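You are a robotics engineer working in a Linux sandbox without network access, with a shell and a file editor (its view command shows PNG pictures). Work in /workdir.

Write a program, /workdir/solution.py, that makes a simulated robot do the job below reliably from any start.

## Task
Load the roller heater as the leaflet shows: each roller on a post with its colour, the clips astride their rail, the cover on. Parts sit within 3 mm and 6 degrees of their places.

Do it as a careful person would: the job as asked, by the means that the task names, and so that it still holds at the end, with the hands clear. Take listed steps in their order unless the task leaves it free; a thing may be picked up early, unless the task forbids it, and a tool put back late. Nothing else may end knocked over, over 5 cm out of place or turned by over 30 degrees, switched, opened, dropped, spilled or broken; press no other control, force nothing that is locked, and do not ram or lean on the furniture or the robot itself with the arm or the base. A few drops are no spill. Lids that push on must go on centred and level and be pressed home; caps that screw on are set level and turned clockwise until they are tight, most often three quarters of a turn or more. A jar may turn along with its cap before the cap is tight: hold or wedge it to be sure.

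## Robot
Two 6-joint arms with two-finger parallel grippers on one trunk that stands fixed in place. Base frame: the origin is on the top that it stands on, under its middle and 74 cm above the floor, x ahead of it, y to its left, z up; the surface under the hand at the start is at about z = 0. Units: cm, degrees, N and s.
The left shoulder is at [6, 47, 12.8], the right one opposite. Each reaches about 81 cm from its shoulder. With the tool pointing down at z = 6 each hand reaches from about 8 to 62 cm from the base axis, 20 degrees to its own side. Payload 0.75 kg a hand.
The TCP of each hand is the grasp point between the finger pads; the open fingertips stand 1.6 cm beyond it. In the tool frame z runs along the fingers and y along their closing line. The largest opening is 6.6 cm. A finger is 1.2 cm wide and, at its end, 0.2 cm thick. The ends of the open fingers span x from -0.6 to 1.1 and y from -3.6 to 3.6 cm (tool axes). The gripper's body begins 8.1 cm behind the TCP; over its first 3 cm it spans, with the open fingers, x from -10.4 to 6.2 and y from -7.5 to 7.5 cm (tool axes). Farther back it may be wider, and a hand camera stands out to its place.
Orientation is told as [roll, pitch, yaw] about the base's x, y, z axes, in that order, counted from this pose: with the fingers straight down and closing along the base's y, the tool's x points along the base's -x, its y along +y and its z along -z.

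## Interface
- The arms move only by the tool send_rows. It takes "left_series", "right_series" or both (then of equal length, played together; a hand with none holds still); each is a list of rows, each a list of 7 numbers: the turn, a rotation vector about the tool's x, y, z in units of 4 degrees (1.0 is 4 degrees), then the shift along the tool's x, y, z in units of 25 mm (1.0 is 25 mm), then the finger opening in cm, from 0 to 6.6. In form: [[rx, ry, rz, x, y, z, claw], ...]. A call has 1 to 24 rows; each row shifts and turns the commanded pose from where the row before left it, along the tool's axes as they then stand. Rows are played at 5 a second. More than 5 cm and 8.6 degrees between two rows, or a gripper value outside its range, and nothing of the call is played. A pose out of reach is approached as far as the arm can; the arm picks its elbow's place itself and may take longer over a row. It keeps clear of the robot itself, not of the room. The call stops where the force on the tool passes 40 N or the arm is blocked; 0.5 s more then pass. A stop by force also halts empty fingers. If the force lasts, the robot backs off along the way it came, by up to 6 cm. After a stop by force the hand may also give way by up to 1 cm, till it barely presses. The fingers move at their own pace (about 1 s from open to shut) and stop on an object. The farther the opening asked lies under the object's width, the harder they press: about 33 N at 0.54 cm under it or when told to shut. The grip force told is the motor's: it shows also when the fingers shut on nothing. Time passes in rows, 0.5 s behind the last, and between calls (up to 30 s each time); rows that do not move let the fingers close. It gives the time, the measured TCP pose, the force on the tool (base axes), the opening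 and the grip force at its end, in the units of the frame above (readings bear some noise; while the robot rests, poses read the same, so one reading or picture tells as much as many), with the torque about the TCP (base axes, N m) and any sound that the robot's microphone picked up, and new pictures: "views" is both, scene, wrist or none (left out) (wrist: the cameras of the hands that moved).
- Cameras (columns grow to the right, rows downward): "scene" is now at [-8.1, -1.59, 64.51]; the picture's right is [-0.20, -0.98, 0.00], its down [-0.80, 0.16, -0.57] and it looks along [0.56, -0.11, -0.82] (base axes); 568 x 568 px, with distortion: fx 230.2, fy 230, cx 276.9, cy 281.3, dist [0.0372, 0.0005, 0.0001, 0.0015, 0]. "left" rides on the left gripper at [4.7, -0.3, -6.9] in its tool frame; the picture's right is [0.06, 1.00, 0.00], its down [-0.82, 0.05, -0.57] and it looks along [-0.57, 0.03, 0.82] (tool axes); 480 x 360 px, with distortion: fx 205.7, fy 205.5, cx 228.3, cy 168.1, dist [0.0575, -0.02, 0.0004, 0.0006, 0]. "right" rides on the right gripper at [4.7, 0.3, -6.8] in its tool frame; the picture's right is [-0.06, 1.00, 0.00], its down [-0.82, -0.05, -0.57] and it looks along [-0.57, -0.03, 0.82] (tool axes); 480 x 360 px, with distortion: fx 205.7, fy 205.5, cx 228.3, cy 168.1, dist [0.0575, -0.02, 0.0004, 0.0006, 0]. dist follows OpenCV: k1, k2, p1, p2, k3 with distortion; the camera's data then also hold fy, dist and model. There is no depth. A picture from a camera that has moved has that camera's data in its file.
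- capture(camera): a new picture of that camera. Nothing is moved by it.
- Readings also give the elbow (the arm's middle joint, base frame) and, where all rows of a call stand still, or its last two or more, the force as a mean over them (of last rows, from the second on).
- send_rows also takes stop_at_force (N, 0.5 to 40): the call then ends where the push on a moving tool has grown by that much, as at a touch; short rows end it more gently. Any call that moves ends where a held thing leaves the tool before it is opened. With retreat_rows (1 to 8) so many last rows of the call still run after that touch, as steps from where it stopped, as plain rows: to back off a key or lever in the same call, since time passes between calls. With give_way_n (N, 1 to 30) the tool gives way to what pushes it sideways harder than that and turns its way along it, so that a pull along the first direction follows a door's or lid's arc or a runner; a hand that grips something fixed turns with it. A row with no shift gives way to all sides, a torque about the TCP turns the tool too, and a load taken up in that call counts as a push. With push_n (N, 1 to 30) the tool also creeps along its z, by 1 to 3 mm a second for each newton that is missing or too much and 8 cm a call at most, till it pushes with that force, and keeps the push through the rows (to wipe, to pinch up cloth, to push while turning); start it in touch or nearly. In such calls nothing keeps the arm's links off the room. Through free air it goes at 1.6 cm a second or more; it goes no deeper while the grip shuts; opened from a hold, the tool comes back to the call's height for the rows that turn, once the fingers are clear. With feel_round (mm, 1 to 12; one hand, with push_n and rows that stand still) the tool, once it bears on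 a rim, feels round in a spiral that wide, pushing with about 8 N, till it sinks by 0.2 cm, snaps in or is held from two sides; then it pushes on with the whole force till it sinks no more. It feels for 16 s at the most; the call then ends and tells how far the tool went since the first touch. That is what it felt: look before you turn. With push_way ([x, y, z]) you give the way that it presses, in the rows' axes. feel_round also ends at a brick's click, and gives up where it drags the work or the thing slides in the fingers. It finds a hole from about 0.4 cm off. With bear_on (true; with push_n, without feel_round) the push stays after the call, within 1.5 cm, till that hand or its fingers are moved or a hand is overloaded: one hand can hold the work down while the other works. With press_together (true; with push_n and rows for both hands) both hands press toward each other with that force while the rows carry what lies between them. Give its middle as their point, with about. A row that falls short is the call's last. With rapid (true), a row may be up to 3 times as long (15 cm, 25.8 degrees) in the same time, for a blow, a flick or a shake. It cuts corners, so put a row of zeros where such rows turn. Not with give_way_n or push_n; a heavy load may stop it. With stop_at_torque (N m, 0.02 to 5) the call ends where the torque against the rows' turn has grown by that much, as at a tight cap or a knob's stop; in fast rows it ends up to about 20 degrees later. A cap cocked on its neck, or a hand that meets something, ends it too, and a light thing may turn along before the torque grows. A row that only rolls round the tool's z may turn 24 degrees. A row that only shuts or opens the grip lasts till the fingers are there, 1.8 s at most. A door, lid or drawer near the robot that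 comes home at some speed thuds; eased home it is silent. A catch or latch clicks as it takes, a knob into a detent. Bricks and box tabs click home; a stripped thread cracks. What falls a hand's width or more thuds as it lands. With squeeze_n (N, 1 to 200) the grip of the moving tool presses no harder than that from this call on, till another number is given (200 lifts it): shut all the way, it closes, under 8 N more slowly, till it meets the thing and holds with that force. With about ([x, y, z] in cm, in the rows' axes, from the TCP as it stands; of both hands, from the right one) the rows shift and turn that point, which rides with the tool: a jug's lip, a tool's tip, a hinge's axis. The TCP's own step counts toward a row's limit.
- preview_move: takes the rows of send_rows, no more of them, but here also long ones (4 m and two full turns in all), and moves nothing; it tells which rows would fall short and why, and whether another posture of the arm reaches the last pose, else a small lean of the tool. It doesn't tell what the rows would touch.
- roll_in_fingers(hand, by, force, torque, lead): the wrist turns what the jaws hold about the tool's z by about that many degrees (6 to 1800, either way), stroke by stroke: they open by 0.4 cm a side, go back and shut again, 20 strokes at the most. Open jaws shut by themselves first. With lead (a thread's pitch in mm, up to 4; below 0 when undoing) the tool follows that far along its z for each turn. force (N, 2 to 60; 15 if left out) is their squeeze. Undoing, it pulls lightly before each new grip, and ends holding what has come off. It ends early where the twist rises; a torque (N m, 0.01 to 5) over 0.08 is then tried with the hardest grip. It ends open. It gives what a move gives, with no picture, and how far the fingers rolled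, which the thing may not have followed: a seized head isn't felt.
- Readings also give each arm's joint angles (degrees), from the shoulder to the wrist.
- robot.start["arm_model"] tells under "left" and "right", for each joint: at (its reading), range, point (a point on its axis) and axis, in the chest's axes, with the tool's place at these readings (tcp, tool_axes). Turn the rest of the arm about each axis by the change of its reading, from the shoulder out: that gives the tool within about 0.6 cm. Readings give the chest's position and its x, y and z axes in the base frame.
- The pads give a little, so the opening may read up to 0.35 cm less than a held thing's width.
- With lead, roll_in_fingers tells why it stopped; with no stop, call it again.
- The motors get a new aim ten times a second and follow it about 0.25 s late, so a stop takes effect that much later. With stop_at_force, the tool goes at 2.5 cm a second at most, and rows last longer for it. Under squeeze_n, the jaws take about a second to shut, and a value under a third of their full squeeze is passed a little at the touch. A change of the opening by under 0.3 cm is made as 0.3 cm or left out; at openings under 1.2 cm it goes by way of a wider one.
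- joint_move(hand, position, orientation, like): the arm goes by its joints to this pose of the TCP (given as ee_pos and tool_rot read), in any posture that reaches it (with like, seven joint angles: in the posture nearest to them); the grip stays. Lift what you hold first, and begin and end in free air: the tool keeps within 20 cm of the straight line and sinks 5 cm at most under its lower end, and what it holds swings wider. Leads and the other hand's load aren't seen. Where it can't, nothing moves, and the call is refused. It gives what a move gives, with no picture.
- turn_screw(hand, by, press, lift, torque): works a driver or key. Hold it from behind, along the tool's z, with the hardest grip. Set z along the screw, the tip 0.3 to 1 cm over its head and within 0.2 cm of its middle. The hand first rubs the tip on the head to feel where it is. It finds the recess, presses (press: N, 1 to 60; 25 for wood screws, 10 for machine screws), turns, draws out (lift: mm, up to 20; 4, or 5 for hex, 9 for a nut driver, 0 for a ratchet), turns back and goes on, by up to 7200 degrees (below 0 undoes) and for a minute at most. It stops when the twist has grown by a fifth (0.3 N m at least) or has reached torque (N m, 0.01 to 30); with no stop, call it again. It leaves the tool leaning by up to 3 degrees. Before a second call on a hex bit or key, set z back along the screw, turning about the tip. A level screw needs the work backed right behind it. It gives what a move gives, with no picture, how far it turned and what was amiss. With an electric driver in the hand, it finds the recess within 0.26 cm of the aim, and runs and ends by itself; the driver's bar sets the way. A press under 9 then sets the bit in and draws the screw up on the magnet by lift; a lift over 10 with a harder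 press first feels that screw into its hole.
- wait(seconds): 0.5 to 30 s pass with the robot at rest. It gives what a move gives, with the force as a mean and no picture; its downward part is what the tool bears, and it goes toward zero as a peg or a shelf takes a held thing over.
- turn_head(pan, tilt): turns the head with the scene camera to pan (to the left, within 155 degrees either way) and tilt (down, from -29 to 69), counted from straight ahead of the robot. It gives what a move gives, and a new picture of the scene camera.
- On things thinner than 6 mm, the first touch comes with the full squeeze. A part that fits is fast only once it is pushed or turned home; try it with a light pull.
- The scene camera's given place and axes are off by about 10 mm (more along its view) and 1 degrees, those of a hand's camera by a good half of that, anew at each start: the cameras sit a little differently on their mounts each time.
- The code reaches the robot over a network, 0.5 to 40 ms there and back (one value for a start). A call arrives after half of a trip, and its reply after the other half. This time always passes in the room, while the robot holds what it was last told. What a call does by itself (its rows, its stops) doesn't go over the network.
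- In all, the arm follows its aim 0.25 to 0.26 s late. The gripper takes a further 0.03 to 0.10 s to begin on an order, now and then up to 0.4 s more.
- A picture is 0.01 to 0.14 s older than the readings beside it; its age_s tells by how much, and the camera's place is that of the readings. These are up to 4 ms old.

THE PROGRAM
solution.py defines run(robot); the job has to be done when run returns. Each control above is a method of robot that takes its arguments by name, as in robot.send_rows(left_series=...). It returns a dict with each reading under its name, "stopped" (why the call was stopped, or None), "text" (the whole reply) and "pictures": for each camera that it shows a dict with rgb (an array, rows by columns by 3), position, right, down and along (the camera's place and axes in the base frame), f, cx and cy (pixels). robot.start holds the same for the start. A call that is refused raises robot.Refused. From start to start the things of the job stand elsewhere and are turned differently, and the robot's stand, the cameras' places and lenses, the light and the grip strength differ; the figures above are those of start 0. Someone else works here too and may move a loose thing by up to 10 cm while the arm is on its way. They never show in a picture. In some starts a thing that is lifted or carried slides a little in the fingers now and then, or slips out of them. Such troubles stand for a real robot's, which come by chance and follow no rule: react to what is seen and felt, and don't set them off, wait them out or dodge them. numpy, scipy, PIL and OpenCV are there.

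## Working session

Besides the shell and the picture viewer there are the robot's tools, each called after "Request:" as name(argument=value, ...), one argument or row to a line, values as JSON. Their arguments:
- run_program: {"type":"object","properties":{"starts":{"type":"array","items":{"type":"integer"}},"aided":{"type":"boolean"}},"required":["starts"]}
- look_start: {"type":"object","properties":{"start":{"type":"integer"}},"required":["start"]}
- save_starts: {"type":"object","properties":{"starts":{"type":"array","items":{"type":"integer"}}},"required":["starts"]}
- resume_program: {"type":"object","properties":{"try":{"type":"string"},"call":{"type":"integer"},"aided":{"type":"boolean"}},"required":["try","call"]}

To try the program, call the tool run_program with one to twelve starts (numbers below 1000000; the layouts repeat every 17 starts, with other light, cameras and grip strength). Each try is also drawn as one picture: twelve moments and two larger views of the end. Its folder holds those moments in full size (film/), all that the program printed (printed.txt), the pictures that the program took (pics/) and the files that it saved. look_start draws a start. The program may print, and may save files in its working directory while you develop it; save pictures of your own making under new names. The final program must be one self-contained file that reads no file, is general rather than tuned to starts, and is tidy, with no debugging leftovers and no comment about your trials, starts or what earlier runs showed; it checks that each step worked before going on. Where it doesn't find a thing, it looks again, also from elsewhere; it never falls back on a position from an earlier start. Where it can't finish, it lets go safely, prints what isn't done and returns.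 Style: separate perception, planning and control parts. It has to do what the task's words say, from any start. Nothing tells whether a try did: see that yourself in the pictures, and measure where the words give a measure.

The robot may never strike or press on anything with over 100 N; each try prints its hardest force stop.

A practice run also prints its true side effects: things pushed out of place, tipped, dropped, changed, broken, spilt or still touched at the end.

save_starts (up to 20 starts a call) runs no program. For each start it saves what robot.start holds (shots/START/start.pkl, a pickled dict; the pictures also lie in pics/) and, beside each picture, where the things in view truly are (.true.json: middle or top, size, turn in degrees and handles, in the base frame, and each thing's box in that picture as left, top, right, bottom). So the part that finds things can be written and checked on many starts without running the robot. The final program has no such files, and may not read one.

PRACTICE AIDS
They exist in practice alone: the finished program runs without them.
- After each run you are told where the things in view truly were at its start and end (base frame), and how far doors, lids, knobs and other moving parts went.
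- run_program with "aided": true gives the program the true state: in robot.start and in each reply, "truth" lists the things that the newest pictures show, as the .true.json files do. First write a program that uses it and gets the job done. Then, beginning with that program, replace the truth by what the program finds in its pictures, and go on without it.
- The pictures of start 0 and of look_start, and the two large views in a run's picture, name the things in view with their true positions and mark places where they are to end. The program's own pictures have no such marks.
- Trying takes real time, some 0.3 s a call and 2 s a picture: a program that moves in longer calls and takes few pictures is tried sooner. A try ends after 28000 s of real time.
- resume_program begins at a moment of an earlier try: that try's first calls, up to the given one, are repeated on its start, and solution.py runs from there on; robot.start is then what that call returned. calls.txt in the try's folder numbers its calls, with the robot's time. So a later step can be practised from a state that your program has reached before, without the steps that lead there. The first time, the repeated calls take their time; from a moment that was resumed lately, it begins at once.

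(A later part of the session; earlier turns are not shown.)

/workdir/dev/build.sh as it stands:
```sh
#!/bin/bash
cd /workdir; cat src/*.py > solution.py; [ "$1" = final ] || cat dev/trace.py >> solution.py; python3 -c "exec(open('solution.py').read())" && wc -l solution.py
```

Request:
resume_program(
  try="050_start152",
  call=1084,
)

```text
start 152: the program ran to its end; ended at 1401 s after 84 calls; force stops 0; side effects: none; picture: runs/051_start152/film.png
truly, at the start (base frame, cm): roller heater middle [30.2, -9.8, 4.8], turned -93.0 degrees; large roller middle [43.5, 24.3, 3.7], turned 24.0 degrees; large roller middle [40.6, 8.5, 3.7], turned 5.0 degrees; large roller middle [31.6, 16.4, 3.7], turned 72.0 degrees; large roller middle [26.3, 26.5, 3.7], turned -90.0 degrees; medium roller middle [24.5, 21.4, 3.7], turned 117.0 degrees; medium roller middle [35.8, 27.0, 3.7], turned -90.0 degrees; medium roller middle [23.7, 15.1, 3.7], turned -77.0 degrees; small roller middle [49.6, 9.2, 3.7], turned 80.0 degrees; small roller middle [42.0, 15.9, 3.7], turned 147.0 degrees; small roller middle [35.9, 11.3, 3.7], turned 165.0 degrees; roller clip middle [32.0, -35.7, 2.5], turned 108.0 degrees; roller clip middle [32.0, -40.7, 2.5], turned -94.0 degrees; roller clip middle [25.2, -47.6, 2.5], turned 111.0 degrees; roller clip middle [24.5, -53.3, 2.5], turned -77.0 degrees; clear roller cover middle [42.7, -42.3, 5.7], turned -93.0 degrees
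truly, at the end (base frame, cm): roller heater middle [29.7, -10.3, 4.8], turned -96.0 degrees; large roller middle [33.2, -10.5, 8.1], turned -14.0 degrees; large roller middle [32.7, -15.4, 8.1], turned -4.0 degrees; large roller middle [33.7, -5.5, 8.1], turned 84.0 degrees; large roller middle [34.2, -0.5, 8.1], turned -77.0 degrees; medium roller middle [26.2, -6.9, 8.1], turned 129.0 degrees; medium roller middle [26.9, 0.6, 8.1], turned -66.0 degrees; medium roller middle [26.6, -3.1, 8.1], turned -114.0 degrees; small roller middle [25.9, -10.4, 8.1], turned -21.0 degrees; small roller middle [25.5, -13.4, 8.1], turned 114.0 degrees; small roller middle [25.2, -16.6, 8.1], turned 174.0 degrees; roller clip middle [27.2, -20.5, 6.9], turned 85.0 degrees; roller clip middle [33.1, -21.1, 6.9], turned -96.0 degrees; roller clip middle [30.2, -20.8, 7.0], turned 83.0 degrees; roller clip middle [24.2, -20.2, 6.9], turned 85.0 degrees; clear roller cover middle [29.7, -10.2, 9.4], turned -96.0 degrees
calls 84 |
```

```bash
cd /workdir && cat dev/t.sh; cut -c1-200 runs/051_start152/trace.txt | head -150
```

```text
#!/bin/bash
# t.sh run from to
awk -v a=${2:-0} -v b=${3:-99999} '$1>=a && $1<=b' /workdir/runs/$1/trace.txt | sed 's/  */ /g; s/ sd \[.*//; s/-0\.0\([] ]\)/0\1/g; s/ 0\.\([0-9]\)/ .\1/g; s/\[0\./[./g; s/-0\./-./g' | cut -c1-150
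   0 PLAN ('right', 'clip', 'held', 'grasp', 0, 'pitch 8', 'slot', 10, '[10.4 -4.5 5.0]', 'tilt 0', 'cost 2.6')
   0   SEAT
   1       go r [24.25 -19.91 13.69] miss [-0.5 0.0 -0.2] [-0.05 -0.15 -0.19] b0.0   F [6 12 1] w 1.6
   2     held clip 42/48 s0.85 at [24.28 -19.93 13.76] yaw -95.8 tilt 1.3 d [-0.3 0.8 0.4][-0.05 0.04 0.08] sd [0.03 0.04 0.06]
   2     fit heater 151/164 s0.00 at [29.85 -10.37 0.02] yaw -96.6 tilt 0.2 d [0.2 -0.1 -0.2][0.14 0.05 0.02] sd [0.02 0.02 0.03]
   2     AIM foot in seat [-0.26 0.04 8.73] sidestep [0.00 0.03 0.00]
   3       go r [24.32 -19.96 11.23] miss [-0.4 -0.1 0.0] [-0.11 -0.22 -0.18] b0.1  L[-0.19 -0.47 -0.28] F [5 10 2] w 1.6
   4       go r [24.23 -20.13 9.88] miss [-0.2 0.4 0.2] [-0.02 -0.05 0.03] b0.0  L[0.24 0.24 0.61] F [2 1 5] w 1.6
   5       go r [24.22 -20.06 9.26] miss [-0.3 0.1 0.2] [-0.01 -0.11 -0.08] b0.1  L[0.05 -0.04 0.27] F [-6 -10 -4] w 1.6
   6       go r [24.20 -20.13 8.60] miss [-0.1 -0.0 -0.1] [0.02 -0.04 -0.04] b0.2  L[0.01 -0.08 -0.16] F [-5 -6 -2] w 1.6
   7     held clip 53/67 s0.91 at [24.20 -20.17 8.68] yaw -96.5 tilt 3.2 d [1.5 -1.3 0.1][0.05 0.00 0.08] sd [0.03 0.02 0.06]
   7     fit heater 104/114 s0.00 at [29.79 -10.31 0.05] yaw -96.5 tilt 0.0 d [0.0 0.0 0.1][-0.05 -0.07 0.05] sd [0.03 0.02 0.06]
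   7     AIM foot in seat [0.03 0.03 3.63] sidestep [0.00 0.03 0.00]
   8       go r [24.24 -20.11 8.29] miss [0.0 0.2 -0.0] [-0.07 -0.03 0.04] b0.2  L[0.02 0.00 0.08] F [-0 -2 2] w 1.6
   9       go r [24.10 -20.09 7.92] miss [-0.2 -0.2 0.1] [0.08 -0.06 0.02] b0.1  L[-0.05 0.04 -0.08] F [-1 0 4] w 1.6
  10       go r [24.15 -20.13 7.81] miss [0.1 -0.2 0.0] [0.03 -0.01 0.10] b0.2  L[-0.02 -0.01 -0.03] F [-2 -4 0] w 1.6
  11       go r [24.19 -20.13 7.47] miss [-0.1 0.1 0.0] [-0.01 -0.01 -0.01] b0.0  L[0.02 0.05 0.10] F [-3 -5 1] w 1.6
  12       go r [24.18 -20.19 7.12] miss [0.1 -0.1 -0.3] [-0.00 0.04 0.00] b0.1  L[-0.06 -0.03 -0.41] F [-4 -6 -1] w 1.6
  13       go r [24.26 -20.10 7.03] miss [-0.2 0.2 -0.1] [-0.08 -0.04 -0.04] b0.1  L[-0.01 0.04 -0.04] F [-1 -2 3] w 1.6
  14       go r [24.25 -20.12 6.95] miss [-0.1 0.2 -0.2] [-0.07 -0.02 -0.16] b0.1  L[-0.00 -0.07 -0.12] F [-4 -10 2] w 1.6
  15       go r [24.25 -20.11 6.94] miss [-0.2 0.3 -0.2] [-0.07 -0.03 -0.24] b0.1 P2.6 L[0.01 -0.08 -0.11] F [-3 -8 8] w 1.6
  16       go r [24.24 -20.11 6.93] miss [-0.3 0.2 0.0] [-0.06 -0.04 -0.24] b0.1 P6.5 L[-0.04 -0.12 -0.00] F [2 1 18] w 1.6
  17       go r [24.22 -20.17 6.84] miss [-0.2 0.2 0.1] [-0.04 0.03 -0.16] b0.1 P10.4 L[-0.04 0.04 0.05] F [3 4 20] w 1.6
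  18       go r [24.19 -20.17 6.73] miss [-0.2 0.1 -0.0] [-0.01 0.03 -0.14] b0.1 P13.0 L[-0.04 0.08 -0.04] F [2 -0 17] w 1.6
  19       go r [24.15 -20.18 6.61] miss [-0.2 0.2 0.0] [0.03 0.03 -0.13] b0.1 P15.3 L[0.05 0.19 0.11] F [0 -2 18] w 1.6
  20       go r [24.13 -20.17 6.41] miss [-0.0 0.0 -0.0] [0.04 0.03 -0.05] b0.1 P17.4 L[0.04 0.04 0.02] F [-3 -6 14] w 1.6
  20     pressed to 26 N, left 0.07 miss [0.04 0.03] push 18 max 18
  21       go r [24.15 -20.12 6.19] miss [0.0 -0.0 -0.0] [0.02 -0.02 -0.02] b0.1 P18.3 L[0.06 -0.07 0.02] F [-2 -4 17] w 1.6
  22       go r [24.11 -20.12 5.91] miss [-0.1 -0.2 0.2] [0.06 -0.02 0.02] b0.1 P18.6 L[-0.02 -0.02 0.10] F [-1 -1 20] w 1.6
  23       go r [24.13 -20.16 5.60] miss [0.0 -0.2 0.2] [0.05 0.01 0.06] b0.1 P18.2 L[-0.05 0.02 0.10] F [-1 -3 18] w 1.6
  24       go r [24.12 -20.18 5.37] miss [0.1 -0.1 0.1] [0.06 0.03 -0.01] b0.1 P17.3 L[-0.01 -0.02 0.02] F [-3 -8 17] w 1.6
  25       go r [24.12 -20.18 5.36] miss [-0.1 -0.0 0.1] [0.06 0.03 -0.19] b0.1 P17.5 L[-0.01 -0.01 0.03] F [-4 -7 24] w 1.6
  26       go r [24.11 -20.18 5.36] miss [-0.1 -0.0 0.2] [0.07 0.03 -0.19] b0.1 P20.6 L[0.00 -0.01 0.14] F [-2 -3 28] w 1.6
  27       go r [24.12 -20.18 5.32] miss [-0.1 -0.0 0.2] [0.06 0.03 -0.15] b0.1 P23.7 L[-0.01 0.02 0.14] F [-1 -2 32] w 1.6
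  27     pressed to 26 N, left 0.15 miss [0.06 0.03] push 26 max 26
  27     pressed to 26 N, left 1.07 miss [0.06 0.03] push 26 max 26
  28       go r [24.35 -20.05 9.43] miss [0.0 0.1 0.2] [-0.01 0.01 -0.01] b0.1   F [-1 -2 2] w 1.6
  29     fingers 2.3 -> 2.04
  30       go r [24.30 -20.08 14.65] miss [-0.3 0.3 -0.2] [-0.03 -0.03 -0.15] b-0.1   F [0 1 -7] w 2.28
  30   CHECK_SEATED
  31     fit heater 143/150 s0.00 at [29.83 -10.32 0.02] yaw -96.5 tilt 0.1 d [0.1 0.0 -0.0][-0.00 0.05 0.02] sd [0.02 0.02 0.05]
  31     fit clip 88/99 s0.84 at [24.10 -20.14 5.60] yaw -95.8 tilt 1.2 d [-0.7 1.0 0.7][0.01 -0.08 0.60] sd [0.02 0.03 0.11]
  31   SEEN 10 [-0.7 1.0 0.7][0.01 -0.08 0.60] eye [-0.1 -0.3 1.0]
  32       go r [29.68 -30.34 15.73] miss [-0.3 0.5 0.1] [-0.18 -0.16 -0.23] b0.0   F [8 8 3] w 6.6
  33     fit heater 79/84 s0.00 at [29.83 -10.36 -0.08] yaw -96.5 tilt 0.1 d [0.1 -0.1 0.0][0.04 0.04 -0.08] sd [0.03 0.02 0.06]
  33     fit clip 149/169 s0.91 at [24.21 -20.37 5.24] yaw -95.1 tilt 1.9 d [0.6 -1.7 1.4][0.19 0.05 0.30] sd [0.04 0.02 0.05]
  33   SEEN 10 [0.6 -1.7 1.4][0.19 0.05 0.30] eye [0.6 0.1 0.8]
  33   SITS 10 [0.6 0.0 0.8][0.07 0.06 0.26] n 2 felt 0.27
  34       go r [24.34 -20.13 14.64] miss [-0.6 0.2 -0.2] [-0.17 -0.08 -0.08] b0.0   F [-5 -10 -4] w 2.36
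  35     fit heater 135/142 s0.00 at [29.83 -10.32 0.02] yaw -96.5 tilt 0.1 d [0.1 0.0 -0.1][0.00 0.05 0.02] sd [0.02 0.02 0.05]
  35   TAMP
  36     fingers 0.1 -> 0.0
  37       go r [24.35 -19.96 10.99] miss [-0.5 0.1 0.0] [-0.15 -0.26 -0.10] b0.1   F [2 2 6] w 0.0
  38       go r [24.13 -20.18 9.86] miss [-0.4 0.1 0.1] [0.07 -0.04 -0.04] b-0.1   F [3 2 6] w 0.0
  39       go r [24.17 -20.22 9.13] miss [0.1 -0.1 0.1] [0.03 0.00 0.03] b0.2   F [2 2 6] w 0.0
  40       go r [24.27 -20.20 8.41] miss [0.1 0.1 -0.2] [-0.07 -0.02 0.02] b0.1   F [1 2 6] w 0.0
  41       go r [24.27 -19.96 8.08] miss [-0.5 0.5 -0.2] [-0.07 -0.26 -0.36] b-0.0   F [3 4 14] w 0.0
  42       go r [24.11 -20.05 8.01] miss [-0.5 -0.2 0.1] [0.09 -0.17 -0.27] b-0.0 P6.0  F [-1 5 18] w 0.0
  43       go r [24.00 -20.13 7.92] miss [-0.4 -0.3 0.1] [0.19 -0.09 -0.16] b-0.0 P10.4  F [-1 6 21] w 0.0
  44       go r [23.96 -20.19 7.87] miss [-0.2 -0.2 0.1] [0.23 -0.03 -0.20] b-0.0 P13.1  F [-1 4 24] w 0.0
  45       go r [24.03 -20.12 7.80] miss [-0.3 -0.1 0.0] [0.17 -0.10 -0.19] b-0.0 P16.4  F [-3 5 28] w 0.0
  46       go r [24.08 -20.14 7.80] miss [-0.3 0.0 -0.1] [0.11 -0.08 -0.25] b-0.0 P19.5  F [-4 1 29] w 0.0
  47       go r [24.15 -20.24 7.75] miss [-0.2 0.2 -0.1] [0.05 0.03 -0.20] b-0.0 P23.5  F [-2 2 30] w 0.0
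  47     pressed to 26 N, left 0.69 miss [0.05 0.03] push 27 max 27
  48       go r [24.27 -20.21 9.55] miss [-0.1 0.2 -0.0] [-0.08 -0.05 -0.03] b-0.0   F [0 -1 6] w 0.0
  49       go r [24.23 -20.11 14.57] miss [-0.3 0.0 -0.2] [-0.08 -0.14 -0.07] b0.0   F [1 1 -6] w 0.0
  49   CHECK_SEATED
  50       go r [23.19 -19.86 16.38] miss [-0.5 0.3 -0.2] [-0.06 -0.17 -0.08] b0.0   F [1 -1 -8] w 2.32
  51     fit heater 150/155 s0.00 at [29.87 -10.34 -0.01] yaw -96.5 tilt 0.1 d [0.1 -0.0 -0.0][0.01 0.04 -0.01] sd [0.02 0.02 0.03]
  51     fit clip 86/89 s0.88 at [24.18 -20.16 5.22] yaw -95.7 tilt 1.3 d [1.2 0.1 0.8][0.01 -0.02 0.23] sd [0.02 0.04 0.11]
  51   SEEN 10 [1.2 0.1 0.8][0.01 -0.02 0.23] eye [-0.0 -0.3 0.9]
  52       go r [29.59 -30.25 15.58] miss [-0.1 0.8 0.1] [-0.06 -0.26 -0.08] b0.0   F [8 8 3] w 6.6
  53     fit heater 75/81 s0.00 at [29.86 -10.36 -0.05] yaw -96.5 tilt 0.1 d [0.1 -0.1 -0.0][0.04 0.03 -0.05] sd [0.03 0.02 0.06]
  53     fit clip 160/175 s0.92 at [24.26 -20.40 5.04] yaw -94.9 tilt 1.8 d [1.1 -1.3 1.6][0.22 0.08 0.09] sd [0.04 0.02 0.05]
  53   SEEN 10 [1.1 -1.3 1.6][0.22 0.08 0.09] eye [0.6 0.1 0.8]
  53   SITS 10 [1.5 -0.3 0.9][0.05 0.09 -0.07] n 2 felt None
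  53 PLAN ('right', 'cover', '[42.6 -42.7 9.6]', 'grasp', 0, 'pitch 0', 'slot', 14, '[0.0 0.0 4.3]', 'tilt 0', 'cost 1.2')
  53   PICK
  54       go r [42.79 -42.56 15.22] miss [-0.1 0.6 0.3] [-0.15 -0.10 -0.07] b0.0   F [-13 -2 -4] w 3.28
  55     find cover 142/216 s0.90 at [42.59 -42.62 0.39] yaw 86.9 tilt 0.2 d [-0.1 0.2 -0.1][0.04 0.05 -0.11] sd [0.02 0.03 0.03]
  56       go r [42.75 -42.63 15.16] miss [-0.1 0.3 0.1] [-0.16 0.04 -0.12] b0.0   F [2 -0 4] w 3.28
  57       go r [42.74 -42.50 13.91] miss [-0.1 0.5 0.3] [-0.16 -0.08 -0.08] b0.0   F [2 -0 6] w 3.28
  58       go r [42.63 -42.52 13.29] miss [-0.1 0.5 0.1] [-0.04 -0.06 -0.08] b0.1   F [3 1 5] w 3.28
  59       go r [42.56 -42.65 12.65] miss [0.3 -0.2 -0.0] [0.03 0.07 -0.06] b0.3   F [3 -1 5] w 3.28
  60       go r [42.57 -42.60 12.23] miss [0.2 -0.3 -0.1] [0.01 0.02 0.01] b0.3   F [2 -0 6] w 3.28
  61     find cover 174/242 s0.88 at [42.53 -42.65 0.50] yaw 86.9 tilt 0.5 d [0.4 0.3 0.0][-0.06 0.05 0.11] sd [0.02 0.02 0.02]
  62       go r [42.55 -42.54 11.14] miss [-0.1 -0.1 -0.0] [0.04 -0.06 0.02] b0.1   F [3 1 6] w 3.28
  63       go r [42.66 -42.60 10.51] miss [-0.0 0.3 0.0] [-0.07 -0.00 -0.06] b0.1   F [2 1 5] w 3.28
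  64       go r [42.64 -42.62 9.78] miss [0.0 0.3 0.1] [-0.05 0.02 0.03] b0.2   F [2 1 5] w 3.28
  65     fingers 0.0 -> 1.56
  66       go r [42.70 -42.67 13.42] miss [0.0 -0.1 -0.2] [-0.11 0.07 0.11] b0.0   F [-4 -1 -11] w 1.56
  66 PLAN ('right', 'cover', 'held', 'grasp', 0, 'pitch 0', 'slot', 14, '[0.0 0.0 4.3]', 'tilt 0', 'cost 0.9')
  66   SEAT
  67       go r [29.93 -10.21 13.70] miss [-0.1 0.0 -0.1] [-0.10 -0.11 -0.20] b0.0   F [-8 -14 -11] w 1.56
  68     held cover 118/164 s0.78 at [29.90 -10.19 13.69] yaw 83.6 tilt 0.1 d [0.1 0.1 0.0][-0.02 0.01 0.01] sd [0.01 0.01 0.01]
  68     fit heater 91/93 s0.00 at [29.97 -10.40 -0.08] yaw -96.6 tilt 0.1 d [0.1 -0.1 -0.1][0.07 0.14 -0.08] sd [0.05 0.02 0.05]
  69       go r [29.94 -10.16 9.65] miss [0.2 -0.3 -0.2] [0.02 -0.23 0.10] b0.0   F [10 16 3] w 1.56
  70       go r [29.99 -10.28 8.07] miss [-0.3 0.1 0.1] [-0.03 -0.11 -0.15] b-0.7   F [9 17 2] w 1.56
  71       go r [30.00 -10.44 7.29] miss [-0.2 0.1 0.1] [-0.04 0.04 -0.08] b-0.3   F [1 3 2] w 1.56
  72       go r [30.10 -10.54 6.29] miss [0.3 0.1 0.0] [-0.13 0.14 0.31] b0.0   F [0 2 2] w 1.56
  73     held cover 116/146 s0.83 at [30.07 -10.53 6.21] yaw 83.3 tilt 0.4 d [-0.0 -0.1 0.0][0.01 -0.01 -0.01] sd [0.02 0.01 0.01]
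  73     fit heater 60/62 s0.00 at [29.93 -10.35 -0.01] yaw -96.7 tilt 0.1 d [-0.0 0.1 -0.1][-0.05 -0.05 -0.01] sd [0.05 0.02 0.04]
  74       go r [29.94 -10.42 5.45] miss [0.0 0.0 -0.0] [-0.01 0.06 0.14] b-0.2   F [1 4 3] w 1.56
  75       go r [29.93 -10.39 4.81] miss [0.0 0.0 0.0] [-0.00 0.03 -0.06] b-0.1   F [2 3 3] w 1.56
  76       go r [29.94 -10.37 4.38] miss [-0.0 0.1 0.0] [-0.02 0.02 0.01] b-0.1 P0.6  F [2 2 4] w 1.56
  76     pressed to 7 N, left -0.01 miss [-0.02 0.02] push 1 max 1
  76     pressed to 26 N, left -0.03 miss [-0.02 0.02] push 1 max 1
  77       go r [30.00 -10.24 4.12] miss [-0.2 0.2 0.1] [-0.08 -0.12 -0.45] b-0.1 P0.6  F [5 7 18] w 1.56
  78       go r [30.03 -10.21 4.12] miss [-0.4 0.3 -0.0] [-0.10 -0.15 -0.39] b-0.1 P5.4  F [5 7 21] w 1.56
  78     pressed to 7 N, left 0.64 miss [-0.10 -0.15] push 10 max 10
  79       go r [30.01 -10.02 14.53] miss [0.0 0.0 0.1] [0.00 0.01 -0.01] b-0.2   F [3 5 4] w 1.56
  80     fingers 2.26 -> 2.24
  81       go r [30.00 -10.29 17.74] miss [-0.5 0.4 0.1] [-0.01 -0.00 -0.48] b-0.6   F [0 -1 -7] w 2.24
  81   CHECK_SEATED
  82     fit cover 183/184 s0.77 at [30.01 -10.26 4.14] yaw 83.2 tilt 0.2 d [-0.1 -0.1 -0.2][0.10 -0.07 -0.16] sd [0.02 0.02 0.02]
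  82   SEEN 14 [-0.1 -0.1 -0.2][0.10 -0.07 -0.16] eye [-0.3 0.0 1.0]
  82   SITS 14 [-0.1 -0.1 -0.2][0.10 -0.07 -0.16] n 1 felt -0.16
  82   RECOVER
  83   PARK
  84       go r [24.10 -44.85 26.20] miss [-0.1 0.6 -0.4] [-0.10 -0.15 -0.20] b0.0   F [8 2 7] w 2.24
  84 END t 1400.9 cpu 2
```

```bash
cd /workdir && cp -r src tmp/src_v15 && dev/build.sh && wc -l solution.py && grep -c _STATE solution.py
```

```text
2368 solution.py
2368 solution.py
2
```

Request:
run_program(
  starts=[149,152,156,161,162,163,164,165,166,167,168,169],
)

```text
start 149: the program ran to its end; ended at 1735 s after 1228 calls; force stops 8, the hardest at 40 N; side effects: none; picture: runs/052_start149/film.png
truly, at the start (base frame, cm): roller heater middle [32.7, 0.8, 4.8], turned 148.0 degrees; large roller middle [46.1, 33.2, 3.7], turned -39.0 degrees; large roller middle [40.3, 22.5, 3.7], turned 7.0 degrees; large roller middle [32.8, 29.0, 3.7], turned -90.0 degrees; large roller middle [26.3, 36.5, 3.7], turned -90.0 degrees; medium roller middle [49.4, 26.3, 3.7], turned 44.0 degrees; medium roller middle [35.8, 37.0, 3.7], turned -90.0 degrees; medium roller middle [24.3, 18.0, 3.7], turned -179.0 degrees; small roller middle [40.8, 40.3, 3.7], turned -95.0 degrees; small roller middle [47.0, 18.6, 3.7], turned 167.0 degrees; small roller middle [23.3, 26.2, 3.7], turned -173.0 degrees; roller clip middle [25.7, -26.4, 2.5], turned -2.0 degrees; roller clip middle [33.3, -21.5, 2.5], turned 4.0 degrees; roller clip middle [26.9, -33.9, 2.5], turned -94.0 degrees; roller clip middle [23.9, -42.9, 2.5], turned -45.0 degrees; clear roller cover middle [43.4, -32.5, 5.7], turned -90.0 degrees
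truly, at the end (base frame, cm): roller heater middle [30.2, 1.4, 4.8], turned 154.0 degrees; large roller middle [28.8, -1.9, 8.1], turned -22.0 degrees; large roller middle [37.8, -6.2, 8.1], turned -116.0 degrees; large roller middle [24.3, 0.4, 8.1], turned -144.0 degrees; large roller middle [33.4, -4.0, 8.1], turned -176.0 degrees; medium roller middle [38.0, 1.8, 8.1], turned 4.0 degrees; medium roller middle [34.6, 3.5, 8.1], turned -177.0 degrees; medium roller middle [41.4, 0.2, 8.1], turned -177.0 degrees; small roller middle [31.4, 5.0, 8.1], turned -117.0 degrees; small roller middle [25.8, 7.8, 8.1], turned 154.0 degrees; small roller middle [28.7, 6.4, 8.1], turned 172.0 degrees; roller clip middle [22.9, 10.2, 7.0], turned -27.0 degrees; roller clip middle [18.9, 2.0, 6.9], turned -25.0 degrees; roller clip middle [20.2, 4.6, 6.9], turned -24.0 degrees; roller clip middle [21.6, 7.4, 7.7], turned -28.0 degrees; clear roller cover middle [30.2, 1.3, 9.4], turned -26.0 degrees
calls 1228 | stopped in row 5 (right hand): the force on the t | 649 SETBACK the right arm stopped short: stopped in row 21 (right hand): the force on the  | 678 SETBACK the right arm stopped short: stopped in row 13 (right hand): the force on the  | 701 SETBACK the right arm stopped short: stopped in row 9 (right hand): the force on the t | 721 SETBACK the right arm stopped short: stopped in row 13 (right hand): the force on the  | 743 SETBACK the right arm stopped short: stopped in row 17 (right hand): the force on the  | 773 SETBACK the right arm stopped short: stopped in row 5 (right hand): the force on the t | 826 SETBACK the right arm stopped short: stopped (right hand): the force on the tool passe

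start 152: the program ran to its end; ended at 768 s after 711 calls; force stops 1, the hardest at 40 N; side effects: none; picture: runs/052_start152/film.png
truly, at the start (base frame, cm): roller heater middle [30.2, -9.8, 4.8], turned -93.0 degrees; large roller middle [43.5, 24.3, 3.7], turned 24.0 degrees; large roller middle [40.6, 8.5, 3.7], turned 5.0 degrees; large roller middle [31.6, 16.4, 3.7], turned 72.0 degrees; large roller middle [26.3, 26.5, 3.7], turned -90.0 degrees; medium roller middle [24.5, 21.4, 3.7], turned 117.0 degrees; medium roller middle [35.8, 27.0, 3.7], turned -90.0 degrees; medium roller middle [23.7, 15.1, 3.7], turned -77.0 degrees; small roller middle [49.6, 9.2, 3.7], turned 80.0 degrees; small roller middle [42.0, 15.9, 3.7], turned 147.0 degrees; small roller middle [35.9, 11.3, 3.7], turned 165.0 degrees; roller clip middle [32.0, -35.7, 2.5], turned 108.0 degrees; roller clip middle [32.0, -40.7, 2.5], turned -94.0 degrees; roller clip middle [25.2, -47.6, 2.5], turned 111.0 degrees; roller clip middle [24.5, -53.3, 2.5], turned -77.0 degrees; clear roller cover middle [42.7, -42.3, 5.7], turned -93.0 degrees
truly, at the end (base frame, cm): roller heater middle [30.2, -9.7, 4.8], turned -93.0 degrees; large roller middle [33.7, -9.7, 8.1], turned -13.0 degrees; large roller middle [33.3, -14.7, 8.1], turned -9.0 degrees; large roller middle [33.9, -4.6, 8.1], turned 86.0 degrees; large roller middle [34.2, 0.3, 8.1], turned -76.0 degrees; medium roller middle [26.5, -6.5, 8.1], turned 132.0 degrees; medium roller middle [27.0, 1.1, 8.1], turned -63.0 degrees; medium roller middle [26.7, -2.7, 8.1], turned -110.0 degrees; small roller middle [26.4, -10.0, 8.1], turned -15.0 degrees; small roller middle [26.2, -13.0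, 8.1], turned 118.0 degrees; small roller middle [26.0, -16.2, 8.1], turned 157.0 degrees; roller clip middle [25.1, -19.8, 6.9], turned 87.0 degrees; roller clip middle [31.1, -20.2, 6.9], turned -93.0 degrees; roller clip middle [34.2, -20.3, 7.0], turned 87.0 degrees; roller clip middle [28.1, -20.0, 7.0], turned 85.0 degrees; clear roller cover middle [30.1, -9.7, 9.4], turned -93.0 degrees
calls 711 | 435 SETBACK a clip has moved | 588 SETBACK the right arm stopped short: stopped in row 1 (right hand): the force on the t

start 156: the program ran to its end; ended at 1181 s after 875 calls; force stops 0; side effects: none; picture: runs/052_start156/film.png
truly, at the start (base frame, cm): roller heater middle [28.3, -3.4, 4.8], turned 165.0 degrees; large roller middle [46.7, 39.6, 3.7], turned -176.0 degrees; large roller middle [39.8, 21.0, 3.7], turned -90.0 degrees; large roller middle [34.1, 19.9, 3.7], turned -67.0 degrees; large roller middle [26.3, 36.5, 3.7], turned -90.0 degrees; medium roller middle [26.5, 30.6, 3.7], turned -104.0 degrees; medium roller middle [35.8, 37.0, 3.7], turned -90.0 degrees; medium roller middle [24.0, 24.2, 3.7], turned -59.0 degrees; small roller middle [48.0, 24.2, 3.7], turned 74.0 degrees; small roller middle [41.4, 39.8, 3.7], turned 180.0 degrees; small roller middle [37.4, 11.4, 3.1], turned 135.0 degrees; roller clip middle [24.3, -26.9, 2.5], turned 29.0 degrees; roller clip middle [30.4, -25.5, 2.5], turned -29.0 degrees; roller clip middle [26.1, -37.4, 2.5], turned -106.0 degrees; roller clip middle [23.0, -44.4, 2.5], turned -140.0 degrees; clear roller cover middle [42.3, -33.2, 5.7], turned -93.0 degrees
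truly, at the end (base frame, cm): roller heater middle [28.3, -3.4, 4.8], turned 165.0 degrees; large roller middle [27.6, -6.8, 8.1], turned 140.0 degrees; large roller middle [37.3, -9.5, 8.1], turned 154.0 degrees; large roller middle [22.8, -5.6, 8.1], turned 32.0 degrees; large roller middle [32.4, -8.2, 8.1], turned -92.0 degrees; medium roller middle [32.2, -0.6, 8.1], turned -111.0 degrees; medium roller middle [39.5, -2.5, 8.1], turned -131.0 degrees; medium roller middle [35.8, -1.5, 8.1], turned -13.0 degrees; small roller middle [22.8, 2.0, 8.1], turned 33.0 degrees; small roller middle [25.8, 1.2, 8.1], turned 137.0 degrees; small roller middle [28.8, 0.3, 8.1], turned 171.0 degrees; roller clip middle [18.7, 0.8, 6.9], turned -15.0 degrees; roller clip middle [17.9, -2.1, 7.0], turned -16.0 degrees; roller clip middle [19.5, 3.7, 6.9], turned -14.0 degrees; roller clip middle [17.1, -5.0, 6.9], turned 164.0 degrees; clear roller cover middle [28.3, -3.5, 9.4], turned 165.0 degrees
calls 875 | 184 SETBACK the left arm stopped short: stopped in row 8 (left hand): the held thing left  | 300 SETBACK the fingers did not get down to the large purple roller | 319 SETBACK the fingers did not get down to the large purple roller | 323 SETBACK the left arm stopped short: out of reach

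start 161: the program ran to its end; ended at 815 s after 716 calls; force stops 0; side effects: none; picture: runs/052_start161/film.png
truly, at the start (base frame, cm): roller heater middle [29.6, -3.5, 4.8], turned 9.0 degrees; large roller middle [41.5, 35.1, 3.7], turned -83.0 degrees; large roller middle [40.5, 23.8, 3.7], turned -154.0 degrees; large roller middle [31.6, 27.3, 3.7], turned -36.0 degrees; large roller middle [26.3, 36.5, 3.7], turned -90.0 degrees; medium roller middle [49.0, 21.4, 3.7], turned 6.0 degrees; medium roller middle [35.8, 37.0, 3.7], turned -90.0 degrees; medium roller middle [28.2, 18.5, 3.7], turned -112.0 degrees; small roller middle [52.7, 36.5, 3.1], turned -46.0 degrees; small roller middle [26.1, 30.2, 3.7], turned 38.0 degrees; small roller middle [28.0, 9.2, 3.1], turned 87.0 degrees; roller clip middle [31.3, -24.4, 2.5], turned -114.0 degrees; roller clip middle [24.5, -28.3, 2.5], turned -12.0 degrees; roller clip middle [26.8, -35.3, 2.5], turned 5.0 degrees; roller clip middle [26.0, -43.3, 2.5], turned -91.0 degrees; clear roller cover middle [42.7, -34.5, 5.7], turned -91.0 degrees
truly, at the end (base frame, cm): roller heater middle [29.5, -3.5, 4.8], turned 9.0 degrees; large roller middle [18.9, -1.7, 8.1], turned 156.0 degrees; large roller middle [23.8, -0.8, 8.1], turned 155.0 degrees; large roller middle [33.8, 0.8, 8.1], turned -56.0 degrees; large roller middle [28.8, -0.1, 8.1], turned -62.0 degrees; medium roller middle [19.7, -8.8, 8.1], turned -22.0 degrees; medium roller middle [27.1, -7.7, 8.1], turned -140.0 degrees; medium roller middle [23.4, -8.3, 8.1], turned -98.0 degrees; small roller middle [30.6, -7.1, 8.1], turned -118.0 degrees; small roller middle [33.7, -6.6, 8.1], turned 40.0 degrees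; small roller middle [36.8, -6.2, 8.1], turned 69.0 degrees; roller clip middle [40.5, -6.3, 6.9], turned 8.0 degrees; roller clip middle [39.1, 2.6, 6.9], turned 8.0 degrees; roller clip middle [39.6, -0.4, 6.9], turned 8.0 degrees; roller clip middle [40.0, -3.3, 6.9], turned 9.0 degrees; clear roller cover middle [29.5, -3.5, 9.4], turned -171.0 degrees
calls 716 | 367 SETBACK the heater is not where it was | 569 SETBACK a clip has moved

start 162: the program ran to its end; ended at 973 s after 781 calls; force stops 0; side effects: none; picture: runs/052_start162/film.png
truly, at the start (base frame, cm): roller heater middle [24.3, -14.8, 4.8], turned 9.0 degrees; large roller middle [47.7, 24.7, 3.7], turned -102.0 degrees; large roller middle [27.3, 3.9, 3.1], turned 96.0 degrees; large roller middle [27.9, 19.7, 3.7], turned -7.0 degrees; large roller middle [28.1, 28.4, 3.7], turned -102.0 degrees; medium roller middle [46.0, 16.4, 3.7], turned -102.0 degrees; medium roller middle [37.5, 26.9, 3.7], turned -102.0 degrees; medium roller middle [31.5, -1.5, 3.1], turned 16.0 degrees; small roller middle [43.7, 10.1, 3.7], turned -129.0 degrees; small roller middle [42.6, 21.7, 3.7], turned -98.0 degrees; small roller middle [40.0, 0.6, 3.1], turned -27.0 degrees; roller clip middle [24.1, -31.8, 2.5], turned -125.0 degrees; roller clip middle [32.0, -37.5, 2.5], turned -153.0 degrees; roller clip middle [19.2, -54.2, 1.9], turned -88.0 degrees; roller clip middle [24.9, -41.9, 2.5], turned -11.0 degrees; clear roller cover middle [43.4, -42.5, 5.7], turned -90.0 degrees
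truly, at the end (base frame, cm): roller heater middle [24.3, -14.8, 4.8], turned 9.0 degrees; large roller middle [28.5, -10.6, 8.1], turned 177.0 degrees; large roller middle [23.5, -11.4, 8.1], turned 76.0 degrees; large roller middle [13.7, -13.0, 8.1], turned -8.0 degrees; large roller middle [18.7, -12.2, 8.1], turned -98.0 degrees; medium roller middle [18.2, -19.6, 8.1], turned -163.0 degrees; medium roller middle [22.0, -19.0, 8.1], turned -113.0 degrees; medium roller middle [14.5, -20.2, 8.1], turned 47.0 degrees; small roller middle [31.6, -17.5, 8.1], turned 139.0 degrees; small roller middle [25.4, -18.4, 8.1], turned 161.0 degrees; small roller middle [28.5, -18.0, 8.1], turned -28.0 degrees; roller clip middle [33.9, -8.7, 6.9], turned 9.0 degrees; roller clip middle [35.3, -17.6, 6.9], turned 10.0 degrees; roller clip middle [34.9, -14.7, 6.9], turned 9.0 degrees; roller clip middle [34.3, -11.6, 6.9], turned 9.0 degrees; clear roller cover middle [24.3, -14.8, 9.4], turned -171.0 degrees
calls 781 | 748 SETBACK a cover has moved

start 163: the program ran to its end; ended at 792 s after 717 calls; force stops 0; side effects: none; picture: runs/052_start163/film.png
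truly, at the start (base frame, cm): roller heater middle [30.2, 1.6, 4.8], turned -8.0 degrees; large roller middle [43.3, 37.4, 3.7], turned -42.0 degrees; large roller middle [33.6, 22.6, 3.7], turned -46.0 degrees; large roller middle [32.8, 29.0, 3.7], turned -90.0 degrees; large roller middle [26.3, 36.5, 3.7], turned -90.0 degrees; medium roller middle [45.1, 25.7, 3.7], turned -139.0 degrees; medium roller middle [35.8, 37.0, 3.7], turned -90.0 degrees; medium roller middle [23.3, 20.9, 3.7], turned -53.0 degrees; small roller middle [50.4, 43.4, 3.1], turned 75.0 degrees; small roller middle [44.9, 31.9, 3.7], turned 80.0 degrees; small roller middle [28.2, 25.9, 3.7], turned -108.0 degrees; roller clip middle [32.4, -23.0, 2.5], turned 100.0 degrees; roller clip middle [41.5, -13.7, 1.9], turned 147.0 degrees; roller clip middle [26.8, -35.5, 2.5], turned -90.0 degrees; roller clip middle [18.4, -43.4, 1.9], turned -9.0 degrees; clear roller cover middle [43.4, -32.5, 5.7], turned -90.0 degrees
truly, at the end (base frame, cm): roller heater middle [30.2, 1.6, 4.8], turned -8.0 degrees; large roller middle [35.5, 4.3, 8.1], turned 29.0 degrees; large roller middle [30.5, 5.1, 8.1], turned -84.0 degrees; large roller middle [25.6, 5.8, 8.1], turned -118.0 degrees; large roller middle [20.6, 6.6, 8.1], turned -158.0 degrees; medium roller middle [22.9, -1.2, 8.1], turned -87.0 degrees; medium roller middle [19.2, -0.7, 8.1], turned -172.0 degrees; medium roller middle [26.7, -1.7, 8.1], turned -63.0 degrees; small roller middle [30.1, -2.2, 8.1], turned 67.0 degrees; small roller middle [36.4, -3.1, 8.1], turned 52.0 degrees; small roller middle [33.2, -2.7, 8.1], turned -100.0 degrees; roller clip middle [40.3, -1.4, 7.0], turned 174.0 degrees; roller clip middle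 [39.9, -4.2, 6.9], turned 172.0 degrees; roller clip middle [40.7, 1.6, 6.9], turned -8.0 degrees; roller clip middle [41.1, 4.6, 6.9], turned -8.0 degrees; clear roller cover middle [30.1, 1.6, 9.4], turned 172.0 degrees
calls 717 |

start 164: the program ran to its end; ended at 991 s after 810 calls; force stops 0; side effects: none; picture: runs/052_start164/film.png
truly, at the start (base frame, cm): roller heater middle [29.2, -11.1, 4.8], turned -86.0 degrees; large roller middle [45.2, 18.1, 3.7], turned -29.0 degrees; large roller middle [39.8, 11.0, 3.7], turned -90.0 degrees; large roller middle [30.4, 17.0, 3.7], turned -57.0 degrees; large roller middle [26.3, 26.5, 3.7], turned -90.0 degrees; medium roller middle [40.6, 25.0, 3.7], turned -151.0 degrees; medium roller middle [35.8, 27.0, 3.7], turned -90.0 degrees; medium roller middle [24.1, 19.1, 3.7], turned -136.0 degrees; small roller middle [49.1, 10.9, 3.7], turned -159.0 degrees; small roller middle [45.8, 25.5, 3.7], turned -102.0 degrees; small roller middle [32.7, 11.2, 3.7], turned -90.0 degrees; roller clip middle [30.1, -30.2, 2.5], turned -33.0 degrees; roller clip middle [33.1, -40.6, 2.5], turned -126.0 degrees; roller clip middle [26.8, -45.5, 2.5], turned -90.0 degrees; roller clip middle [26.8, -51.5, 2.5], turned -90.0 degrees; clear roller cover middle [43.4, -42.5, 5.7], turned -90.0 degrees
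truly, at the end (base frame, cm): roller heater middle [36.3, -11.3, 4.8], turned -88.0 degrees; large roller middle [40.0, -16.0, 8.1], turned -37.0 degrees; large roller middle [39.3, -1.0, 8.1], turned -114.0 degrees; large roller middle [39.8, -11.0, 8.1], turned -135.0 degrees; large roller middle [39.5, -6.0, 8.1], turned -98.0 degrees; medium roller middle [32.1, -0.9, 8.1], turned 141.0 degrees; medium roller middle [32.2, -4.8, 8.1], turned -118.0 degrees; medium roller middle [32.3, -8.5, 8.1], turned -134.0 degrees; small roller middle [32.6, -15.2, 8.1], turned 154.0 degrees; small roller middle [32.7, -18.3, 8.1], turned -147.0 degrees; small roller middle [32.5, -12.0, 8.1], turned -99.0 degrees; roller clip middle [38.3, -21.7, 7.0], turned -88.0 degrees; roller clip middle [32.2, -21.9, 7.0], turned -88.0 degrees; roller clip middle [41.3, -21.5, 7.0], turned -88.0 degrees; roller clip middle [35.3, -21.8, 7.0], turned -87.0 degrees; clear roller cover middle [36.2, -11.4, 9.4], turned -88.0 degrees
calls 810 | 30 SETBACK the views of the heater disagree

start 165: the program ran to its end; ended at 1050 s after 882 calls; force stops 0; side effects: none; picture: runs/052_start165/film.png
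truly, at the start (base frame, cm): roller heater middle [31.4, -14.7, 4.8], turned -16.0 degrees; large roller middle [46.6, 20.3, 3.7], turned 117.0 degrees; large roller middle [39.8, 11.0, 3.7], turned -90.0 degrees; large roller middle [24.7, 16.2, 3.7], turned 64.0 degrees; large roller middle [26.3, 26.5, 3.7], turned -90.0 degrees; medium roller middle [31.7, 20.1, 3.7], turned 99.0 degrees; medium roller middle [35.8, 27.0, 3.7], turned -90.0 degrees; medium roller middle [30.4, 14.1, 3.7], turned -27.0 degrees; small roller middle [52.7, 13.7, 3.1], turned 106.0 degrees; small roller middle [39.8, 20.0, 3.7], turned -90.0 degrees; small roller middle [33.9, 8.3, 3.7], turned -6.0 degrees; roller clip middle [31.8, -34.4, 2.5], turned 107.0 degrees; roller clip middle [22.7, -37.9, 2.5], turned 171.0 degrees; roller clip middle [26.2, -45.0, 2.5], turned -92.0 degrees; roller clip middle [26.5, -53.9, 2.5], turned 70.0 degrees; clear roller cover middle [42.9, -42.4, 5.7], turned -92.0 degrees
truly, at the end (base frame, cm): roller heater middle [31.6, -14.5, 4.8], turned -16.0 degrees; large roller middle [32.4, -11.1, 8.1], turned 70.0 degrees; large roller middle [22.8, -8.3, 8.1], turned -72.0 degrees; large roller middle [37.2, -12.5, 8.1], turned 11.0 degrees; large roller middle [27.6, -9.7, 8.1], turned -82.0 degrees; medium roller middle [24.0, -16.3, 8.1], turned -41.0 degrees; medium roller middle [20.4, -15.2, 8.1], turned -125.0 degrees; medium roller middle [27.7, -17.3, 8.1], turned -37.0 degrees; small roller middle [37.0, -20.0, 8.1], turned -69.0 degrees; small roller middle [31.0, -18.3, 8.1], turned 145.0 degrees; small roller middle [34.0, -19.2, 8.1], turned -46.0 degrees; roller clip middle [41.2, -18.8, 7.0], turned 163.0 degrees; roller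 clip middle [42.8, -13.0, 6.9], turned 163.0 degrees; roller clip middle [42.0, -15.9, 7.0], turned -16.0 degrees; roller clip middle [40.3, -21.6, 7.0], turned 163.0 degrees; clear roller cover middle [31.6, -14.5, 9.4], turned 164.0 degrees
calls 882 | 666 SETBACK a clip has moved

start 166: the program ran to its end; ended at 1737 s after 1148 calls; force stops 1, the hardest at 40 N; side effects: none; picture: runs/052_start166/film.png
truly, at the start (base frame, cm): roller heater middle [32.7, 0.8, 4.8], turned 148.0 degrees; large roller middle [46.1, 33.2, 3.7], turned -39.0 degrees; large roller middle [40.3, 22.5, 3.7], turned 6.0 degrees; large roller middle [32.8, 29.0, 3.7], turned -90.0 degrees; large roller middle [26.3, 36.5, 3.7], turned -90.0 degrees; medium roller middle [49.4, 26.3, 3.7], turned 44.0 degrees; medium roller middle [35.8, 37.0, 3.7], turned -90.0 degrees; medium roller middle [24.3, 18.0, 3.7], turned -179.0 degrees; small roller middle [40.8, 40.3, 3.7], turned -95.0 degrees; small roller middle [47.0, 18.6, 3.7], turned 167.0 degrees; small roller middle [23.3, 26.2, 3.7], turned -173.0 degrees; roller clip middle [25.7, -26.4, 2.5], turned -2.0 degrees; roller clip middle [33.3, -21.5, 2.5], turned 4.0 degrees; roller clip middle [26.9, -33.9, 2.5], turned -94.0 degrees; roller clip middle [23.9, -42.9, 2.5], turned -45.0 degrees; clear roller cover middle [43.4, -32.5, 5.7], turned -90.0 degrees
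truly, at the end (base frame, cm): roller heater middle [32.7, 0.8, 4.8], turned 147.0 degrees; large roller middle [30.9, -2.2, 8.1], turned -51.0 degrees; large roller middle [26.8, 0.4, 8.1], turned -37.0 degrees; large roller middle [39.4, -7.6, 8.1], turned 136.0 degrees; large roller middle [35.2, -5.0, 8.1], turned 179.0 degrees; medium roller middle [40.5, 0.3, 8.1], turned 10.0 degrees; medium roller middle [37.3, 2.4, 8.1], turned -173.0 degrees; medium roller middle [43.7, -1.6, 8.1], turned -177.0 degrees; small roller middle [34.3, 4.2, 8.1], turned -116.0 degrees; small roller middle [29.0, 7.6, 8.1], turned 143.0 degrees; small roller middle [31.7, 5.9, 8.1], turned 163.0 degrees; roller clip middle [26.4, 10.3, 6.9], turned -32.0 degrees; roller clip middle [21.6, 2.7, 7.0], turned -33.0 degrees; roller clip middle [23.1, 5.2, 6.9], turned -33.0 degrees; roller clip middle [24.8, 7.7, 6.9], turned -33.0 degrees; clear roller cover middle [54.1, -8.2, 9.0], turned 89.0 degrees
calls 1148 | 527 SETBACK a clip has moved | 540 SETBACK a clip has moved | 659 SETBACK the right arm stopped short: stopped (right hand): the force on the tool passe | 751 SETBACK a cover has moved | 775 SETBACK the right arm stopped short: stopped in row 5 (right hand): the held thing lef | 814 SETBACK a cover is not where it was | 894 SETBACK no hand can bring the next part to its place | 957 SETBACK no hand can bring the next part to its place | 1020 SETBACK no hand can bring the next part to its place | 1083 SETBACK no hand can bring the next part to its place | 1146 SETBACK no hand can bring the next part to its place

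start 167: the program ran to its end; ended at 804 s after 754 calls; force stops 2, the hardest at 40 N; side effects: none; picture: runs/052_start167/film.png
truly, at the start (base frame, cm): roller heater middle [32.8, -2.8, 4.8], turned -2.0 degrees; large roller middle [46.3, 33.7, 3.7], turned 19.0 degrees; large roller middle [40.1, 23.0, 3.7], turned 22.0 degrees; large roller middle [38.6, 11.7, 3.1], turned -163.0 degrees; large roller middle [26.3, 36.5, 3.7], turned -90.0 degrees; medium roller middle [46.4, 25.7, 3.7], turned 14.0 degrees; medium roller middle [35.8, 37.0, 3.7], turned -90.0 degrees; medium roller middle [33.0, 11.8, 3.1], turned -91.0 degrees; small roller middle [46.4, 18.0, 3.7], turned -173.0 degrees; small roller middle [39.8, 30.0, 3.7], turned -90.0 degrees; small roller middle [32.7, 21.2, 3.7], turned -90.0 degrees; roller clip middle [23.6, -22.9, 2.5], turned 165.0 degrees; roller clip middle [32.7, -21.6, 2.5], turned -151.0 degrees; roller clip middle [26.8, -35.5, 2.5], turned -90.0 degrees; roller clip middle [24.3, -39.8, 2.5], turned 144.0 degrees; clear roller cover middle [43.4, -32.5, 5.7], turned -90.0 degrees
truly, at the end (base frame, cm): roller heater middle [32.8, -2.8, 4.8], turned -2.0 degrees; large roller middle [37.6, 0.6, 8.1], turned -45.0 degrees; large roller middle [32.7, 0.7, 8.1], turned 15.0 degrees; large roller middle [22.8, 1.0, 8.1], turned 66.0 degrees; large roller middle [27.7, 0.8, 8.1], turned -154.0 degrees; medium roller middle [25.8, -6.3, 8.1], turned 3.0 degrees; medium roller middle [29.6, -6.5, 8.1], turned -124.0 degrees; medium roller middle [22.1, -6.2, 8.1], turned -73.0 degrees; small roller middle [36.3, -6.8, 8.1], turned -176.0 degrees; small roller middle [39.4, -6.8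, 8.1], turned -111.0 degrees; small roller middle [33.2, -6.6, 8.1], turned -67.0 degrees; roller clip middle [43.3, 1.3, 6.9], turned 178.0 degrees; roller clip middle [43.0, -7.7, 6.9], turned 177.0 degrees; roller clip middle [43.1, -4.6, 6.9], turned -1.0 degrees; roller clip middle [43.2, -1.6, 7.0], turned 178.0 degrees; clear roller cover middle [32.7, -2.8, 9.4], turned 178.0 degrees
calls 754 | 541 SETBACK the right arm stopped short: stopped (right hand): the force on the tool passe | 569 SETBACK the right arm stopped short: stopped in row 1 (right hand): the force on the t

start 168: the program ran to its end; ended at 1388 s after 671 calls; force stops 0; side effects: none; picture: runs/052_start168/film.png
truly, at the start (base frame, cm): roller heater middle [29.2, -0.3, 4.8], turned -91.0 degrees; large roller middle [47.0, 38.6, 3.7], turned 67.0 degrees; large roller middle [41.8, 13.5, 3.1], turned 60.0 degrees; large roller middle [32.8, 29.0, 3.7], turned -90.0 degrees; large roller middle [26.3, 36.5, 3.7], turned -90.0 degrees; medium roller middle [47.9, 31.4, 3.7], turned -173.0 degrees; medium roller middle [35.8, 37.0, 3.7], turned -90.0 degrees; medium roller middle [27.7, 28.4, 3.7], turned 161.0 degrees; small roller middle [47.1, 20.8, 3.7], turned -90.0 degrees; small roller middle [41.1, 34.3, 3.7], turned -129.0 degrees; small roller middle [24.7, 21.3, 3.7], turned 133.0 degrees; roller clip middle [23.4, -20.8, 2.5], turned 63.0 degrees; roller clip middle [30.9, -24.0, 2.5], turned -105.0 degrees; roller clip middle [26.8, -35.5, 2.5], turned -90.0 degrees; roller clip middle [26.8, -41.5, 2.5], turned -90.0 degrees; clear roller cover middle [43.4, -32.5, 5.7], turned -90.0 degrees
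truly, at the end (base frame, cm): roller heater middle [29.2, -0.3, 4.8], turned -91.0 degrees; large roller middle [32.8, 4.8, 8.1], turned 56.0 degrees; large roller middle [32.8, 9.8, 8.1], turned 47.0 degrees; large roller middle [32.7, -0.2, 8.1], turned -109.0 degrees; medium roller middle [47.9, 31.4, 3.7], turned -173.0 degrees; medium roller middle [35.8, 37.0, 3.7], turned -90.0 degrees; medium roller middle [27.7, 28.4, 3.7], turned 161.0 degrees; small roller middle [47.1, 20.8, 3.7], turned -90.0 degrees; small roller middle [41.1, 34.3, 3.7], turned -129.0 degrees; small roller middle [24.7, 21.3, 3.7], turned 133.0 degrees; roller clip middle [23.4, -20.8, 2.5], turned 63.0 degrees; roller clip middle [30.9, -24.0, 2.5], turned -105.0 degrees; roller clip middle [26.8, -35.5, 2.5], turned -90.0 degrees; roller clip middle [26.8, -41.5, 2.5], turned -90.0 degrees; clear roller cover middle [43.4, -32.5, 5.7], turned -90.0 degrees; grey clip tray middle [36.8, -32.5, 1.4], turned -90.0 degrees
calls 671 | 57 SETBACK the left arm stopped short: stopped in row 12 (left hand): the held thing left  | 345 SETBACK not found: large purple roller | 426 SETBACK not found: large purple roller | 507 SETBACK not found: large purple roller | 588 SETBACK not found: large purple roller | 669 SETBACK not found: large purple roller

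start 169: the program ran to its end; ended at 802 s after 734 calls; force stops 0; side effects: none; picture: runs/052_start169/film.png
truly, at the start (base frame, cm): roller heater middle [30.2, -9.9, 4.8], turned -94.0 degrees; large roller middle [43.5, 24.3, 3.7], turned 23.0 degrees; large roller middle [40.6, 8.5, 3.7], turned 5.0 degrees; large roller middle [31.6, 16.4, 3.7], turned 72.0 degrees; large roller middle [26.3, 26.5, 3.7], turned -90.0 degrees; medium roller middle [24.5, 21.4, 3.7], turned 117.0 degrees; medium roller middle [35.8, 27.0, 3.7], turned -90.0 degrees; medium roller middle [23.7, 15.1, 3.7], turned -77.0 degrees; small roller middle [49.6, 9.2, 3.7], turned 80.0 degrees; small roller middle [42.0, 15.9, 3.7], turned 147.0 degrees; small roller middle [35.9, 11.3, 3.7], turned 165.0 degrees; roller clip middle [32.0, -35.7, 2.5], turned 108.0 degrees; roller clip middle [32.0, -40.7, 2.5], turned -94.0 degrees; roller clip middle [25.2, -47.6, 2.5], turned 111.0 degrees; roller clip middle [24.5, -53.3, 2.5], turned -77.0 degrees; clear roller cover middle [42.7, -42.3, 5.7], turned -93.0 degrees
truly, at the end (base frame, cm): roller heater middle [30.1, -9.6, 4.8], turned -94.0 degrees; large roller middle [33.6, -9.7, 8.1], turned -15.0 degrees; large roller middle [33.3, -14.7, 8.1], turned -29.0 degrees; large roller middle [34.0, -4.8, 8.1], turned 83.0 degrees; large roller middle [34.3, 0.2, 8.1], turned -64.0 degrees; medium roller middle [26.5, -6.4, 8.1], turned 129.0 degrees; medium roller middle [27.1, 1.1, 8.1], turned -65.0 degrees; medium roller middle [26.8, -2.6, 8.1], turned -101.0 degrees; small roller middle [26.3, -9.9, 8.1], turned -19.0 degrees; small roller middle [26.1, -13.0, 8.1], turned 116.0 degrees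; small roller middle [25.8, -16.1, 8.1], turned 161.0 degrees; roller clip middle [28.0, -19.9, 7.0], turned 86.0 degrees; roller clip middle [33.9, -20.3, 7.0], turned -94.0 degrees; roller clip middle [30.9, -20.1, 6.9], turned 86.0 degrees; roller clip middle [24.9, -19.7, 6.9], turned 87.0 degrees; clear roller cover middle [30.1, -9.6, 9.4], turned -94.0 degrees
calls 734 | 502 SETBACK a clip has moved
```

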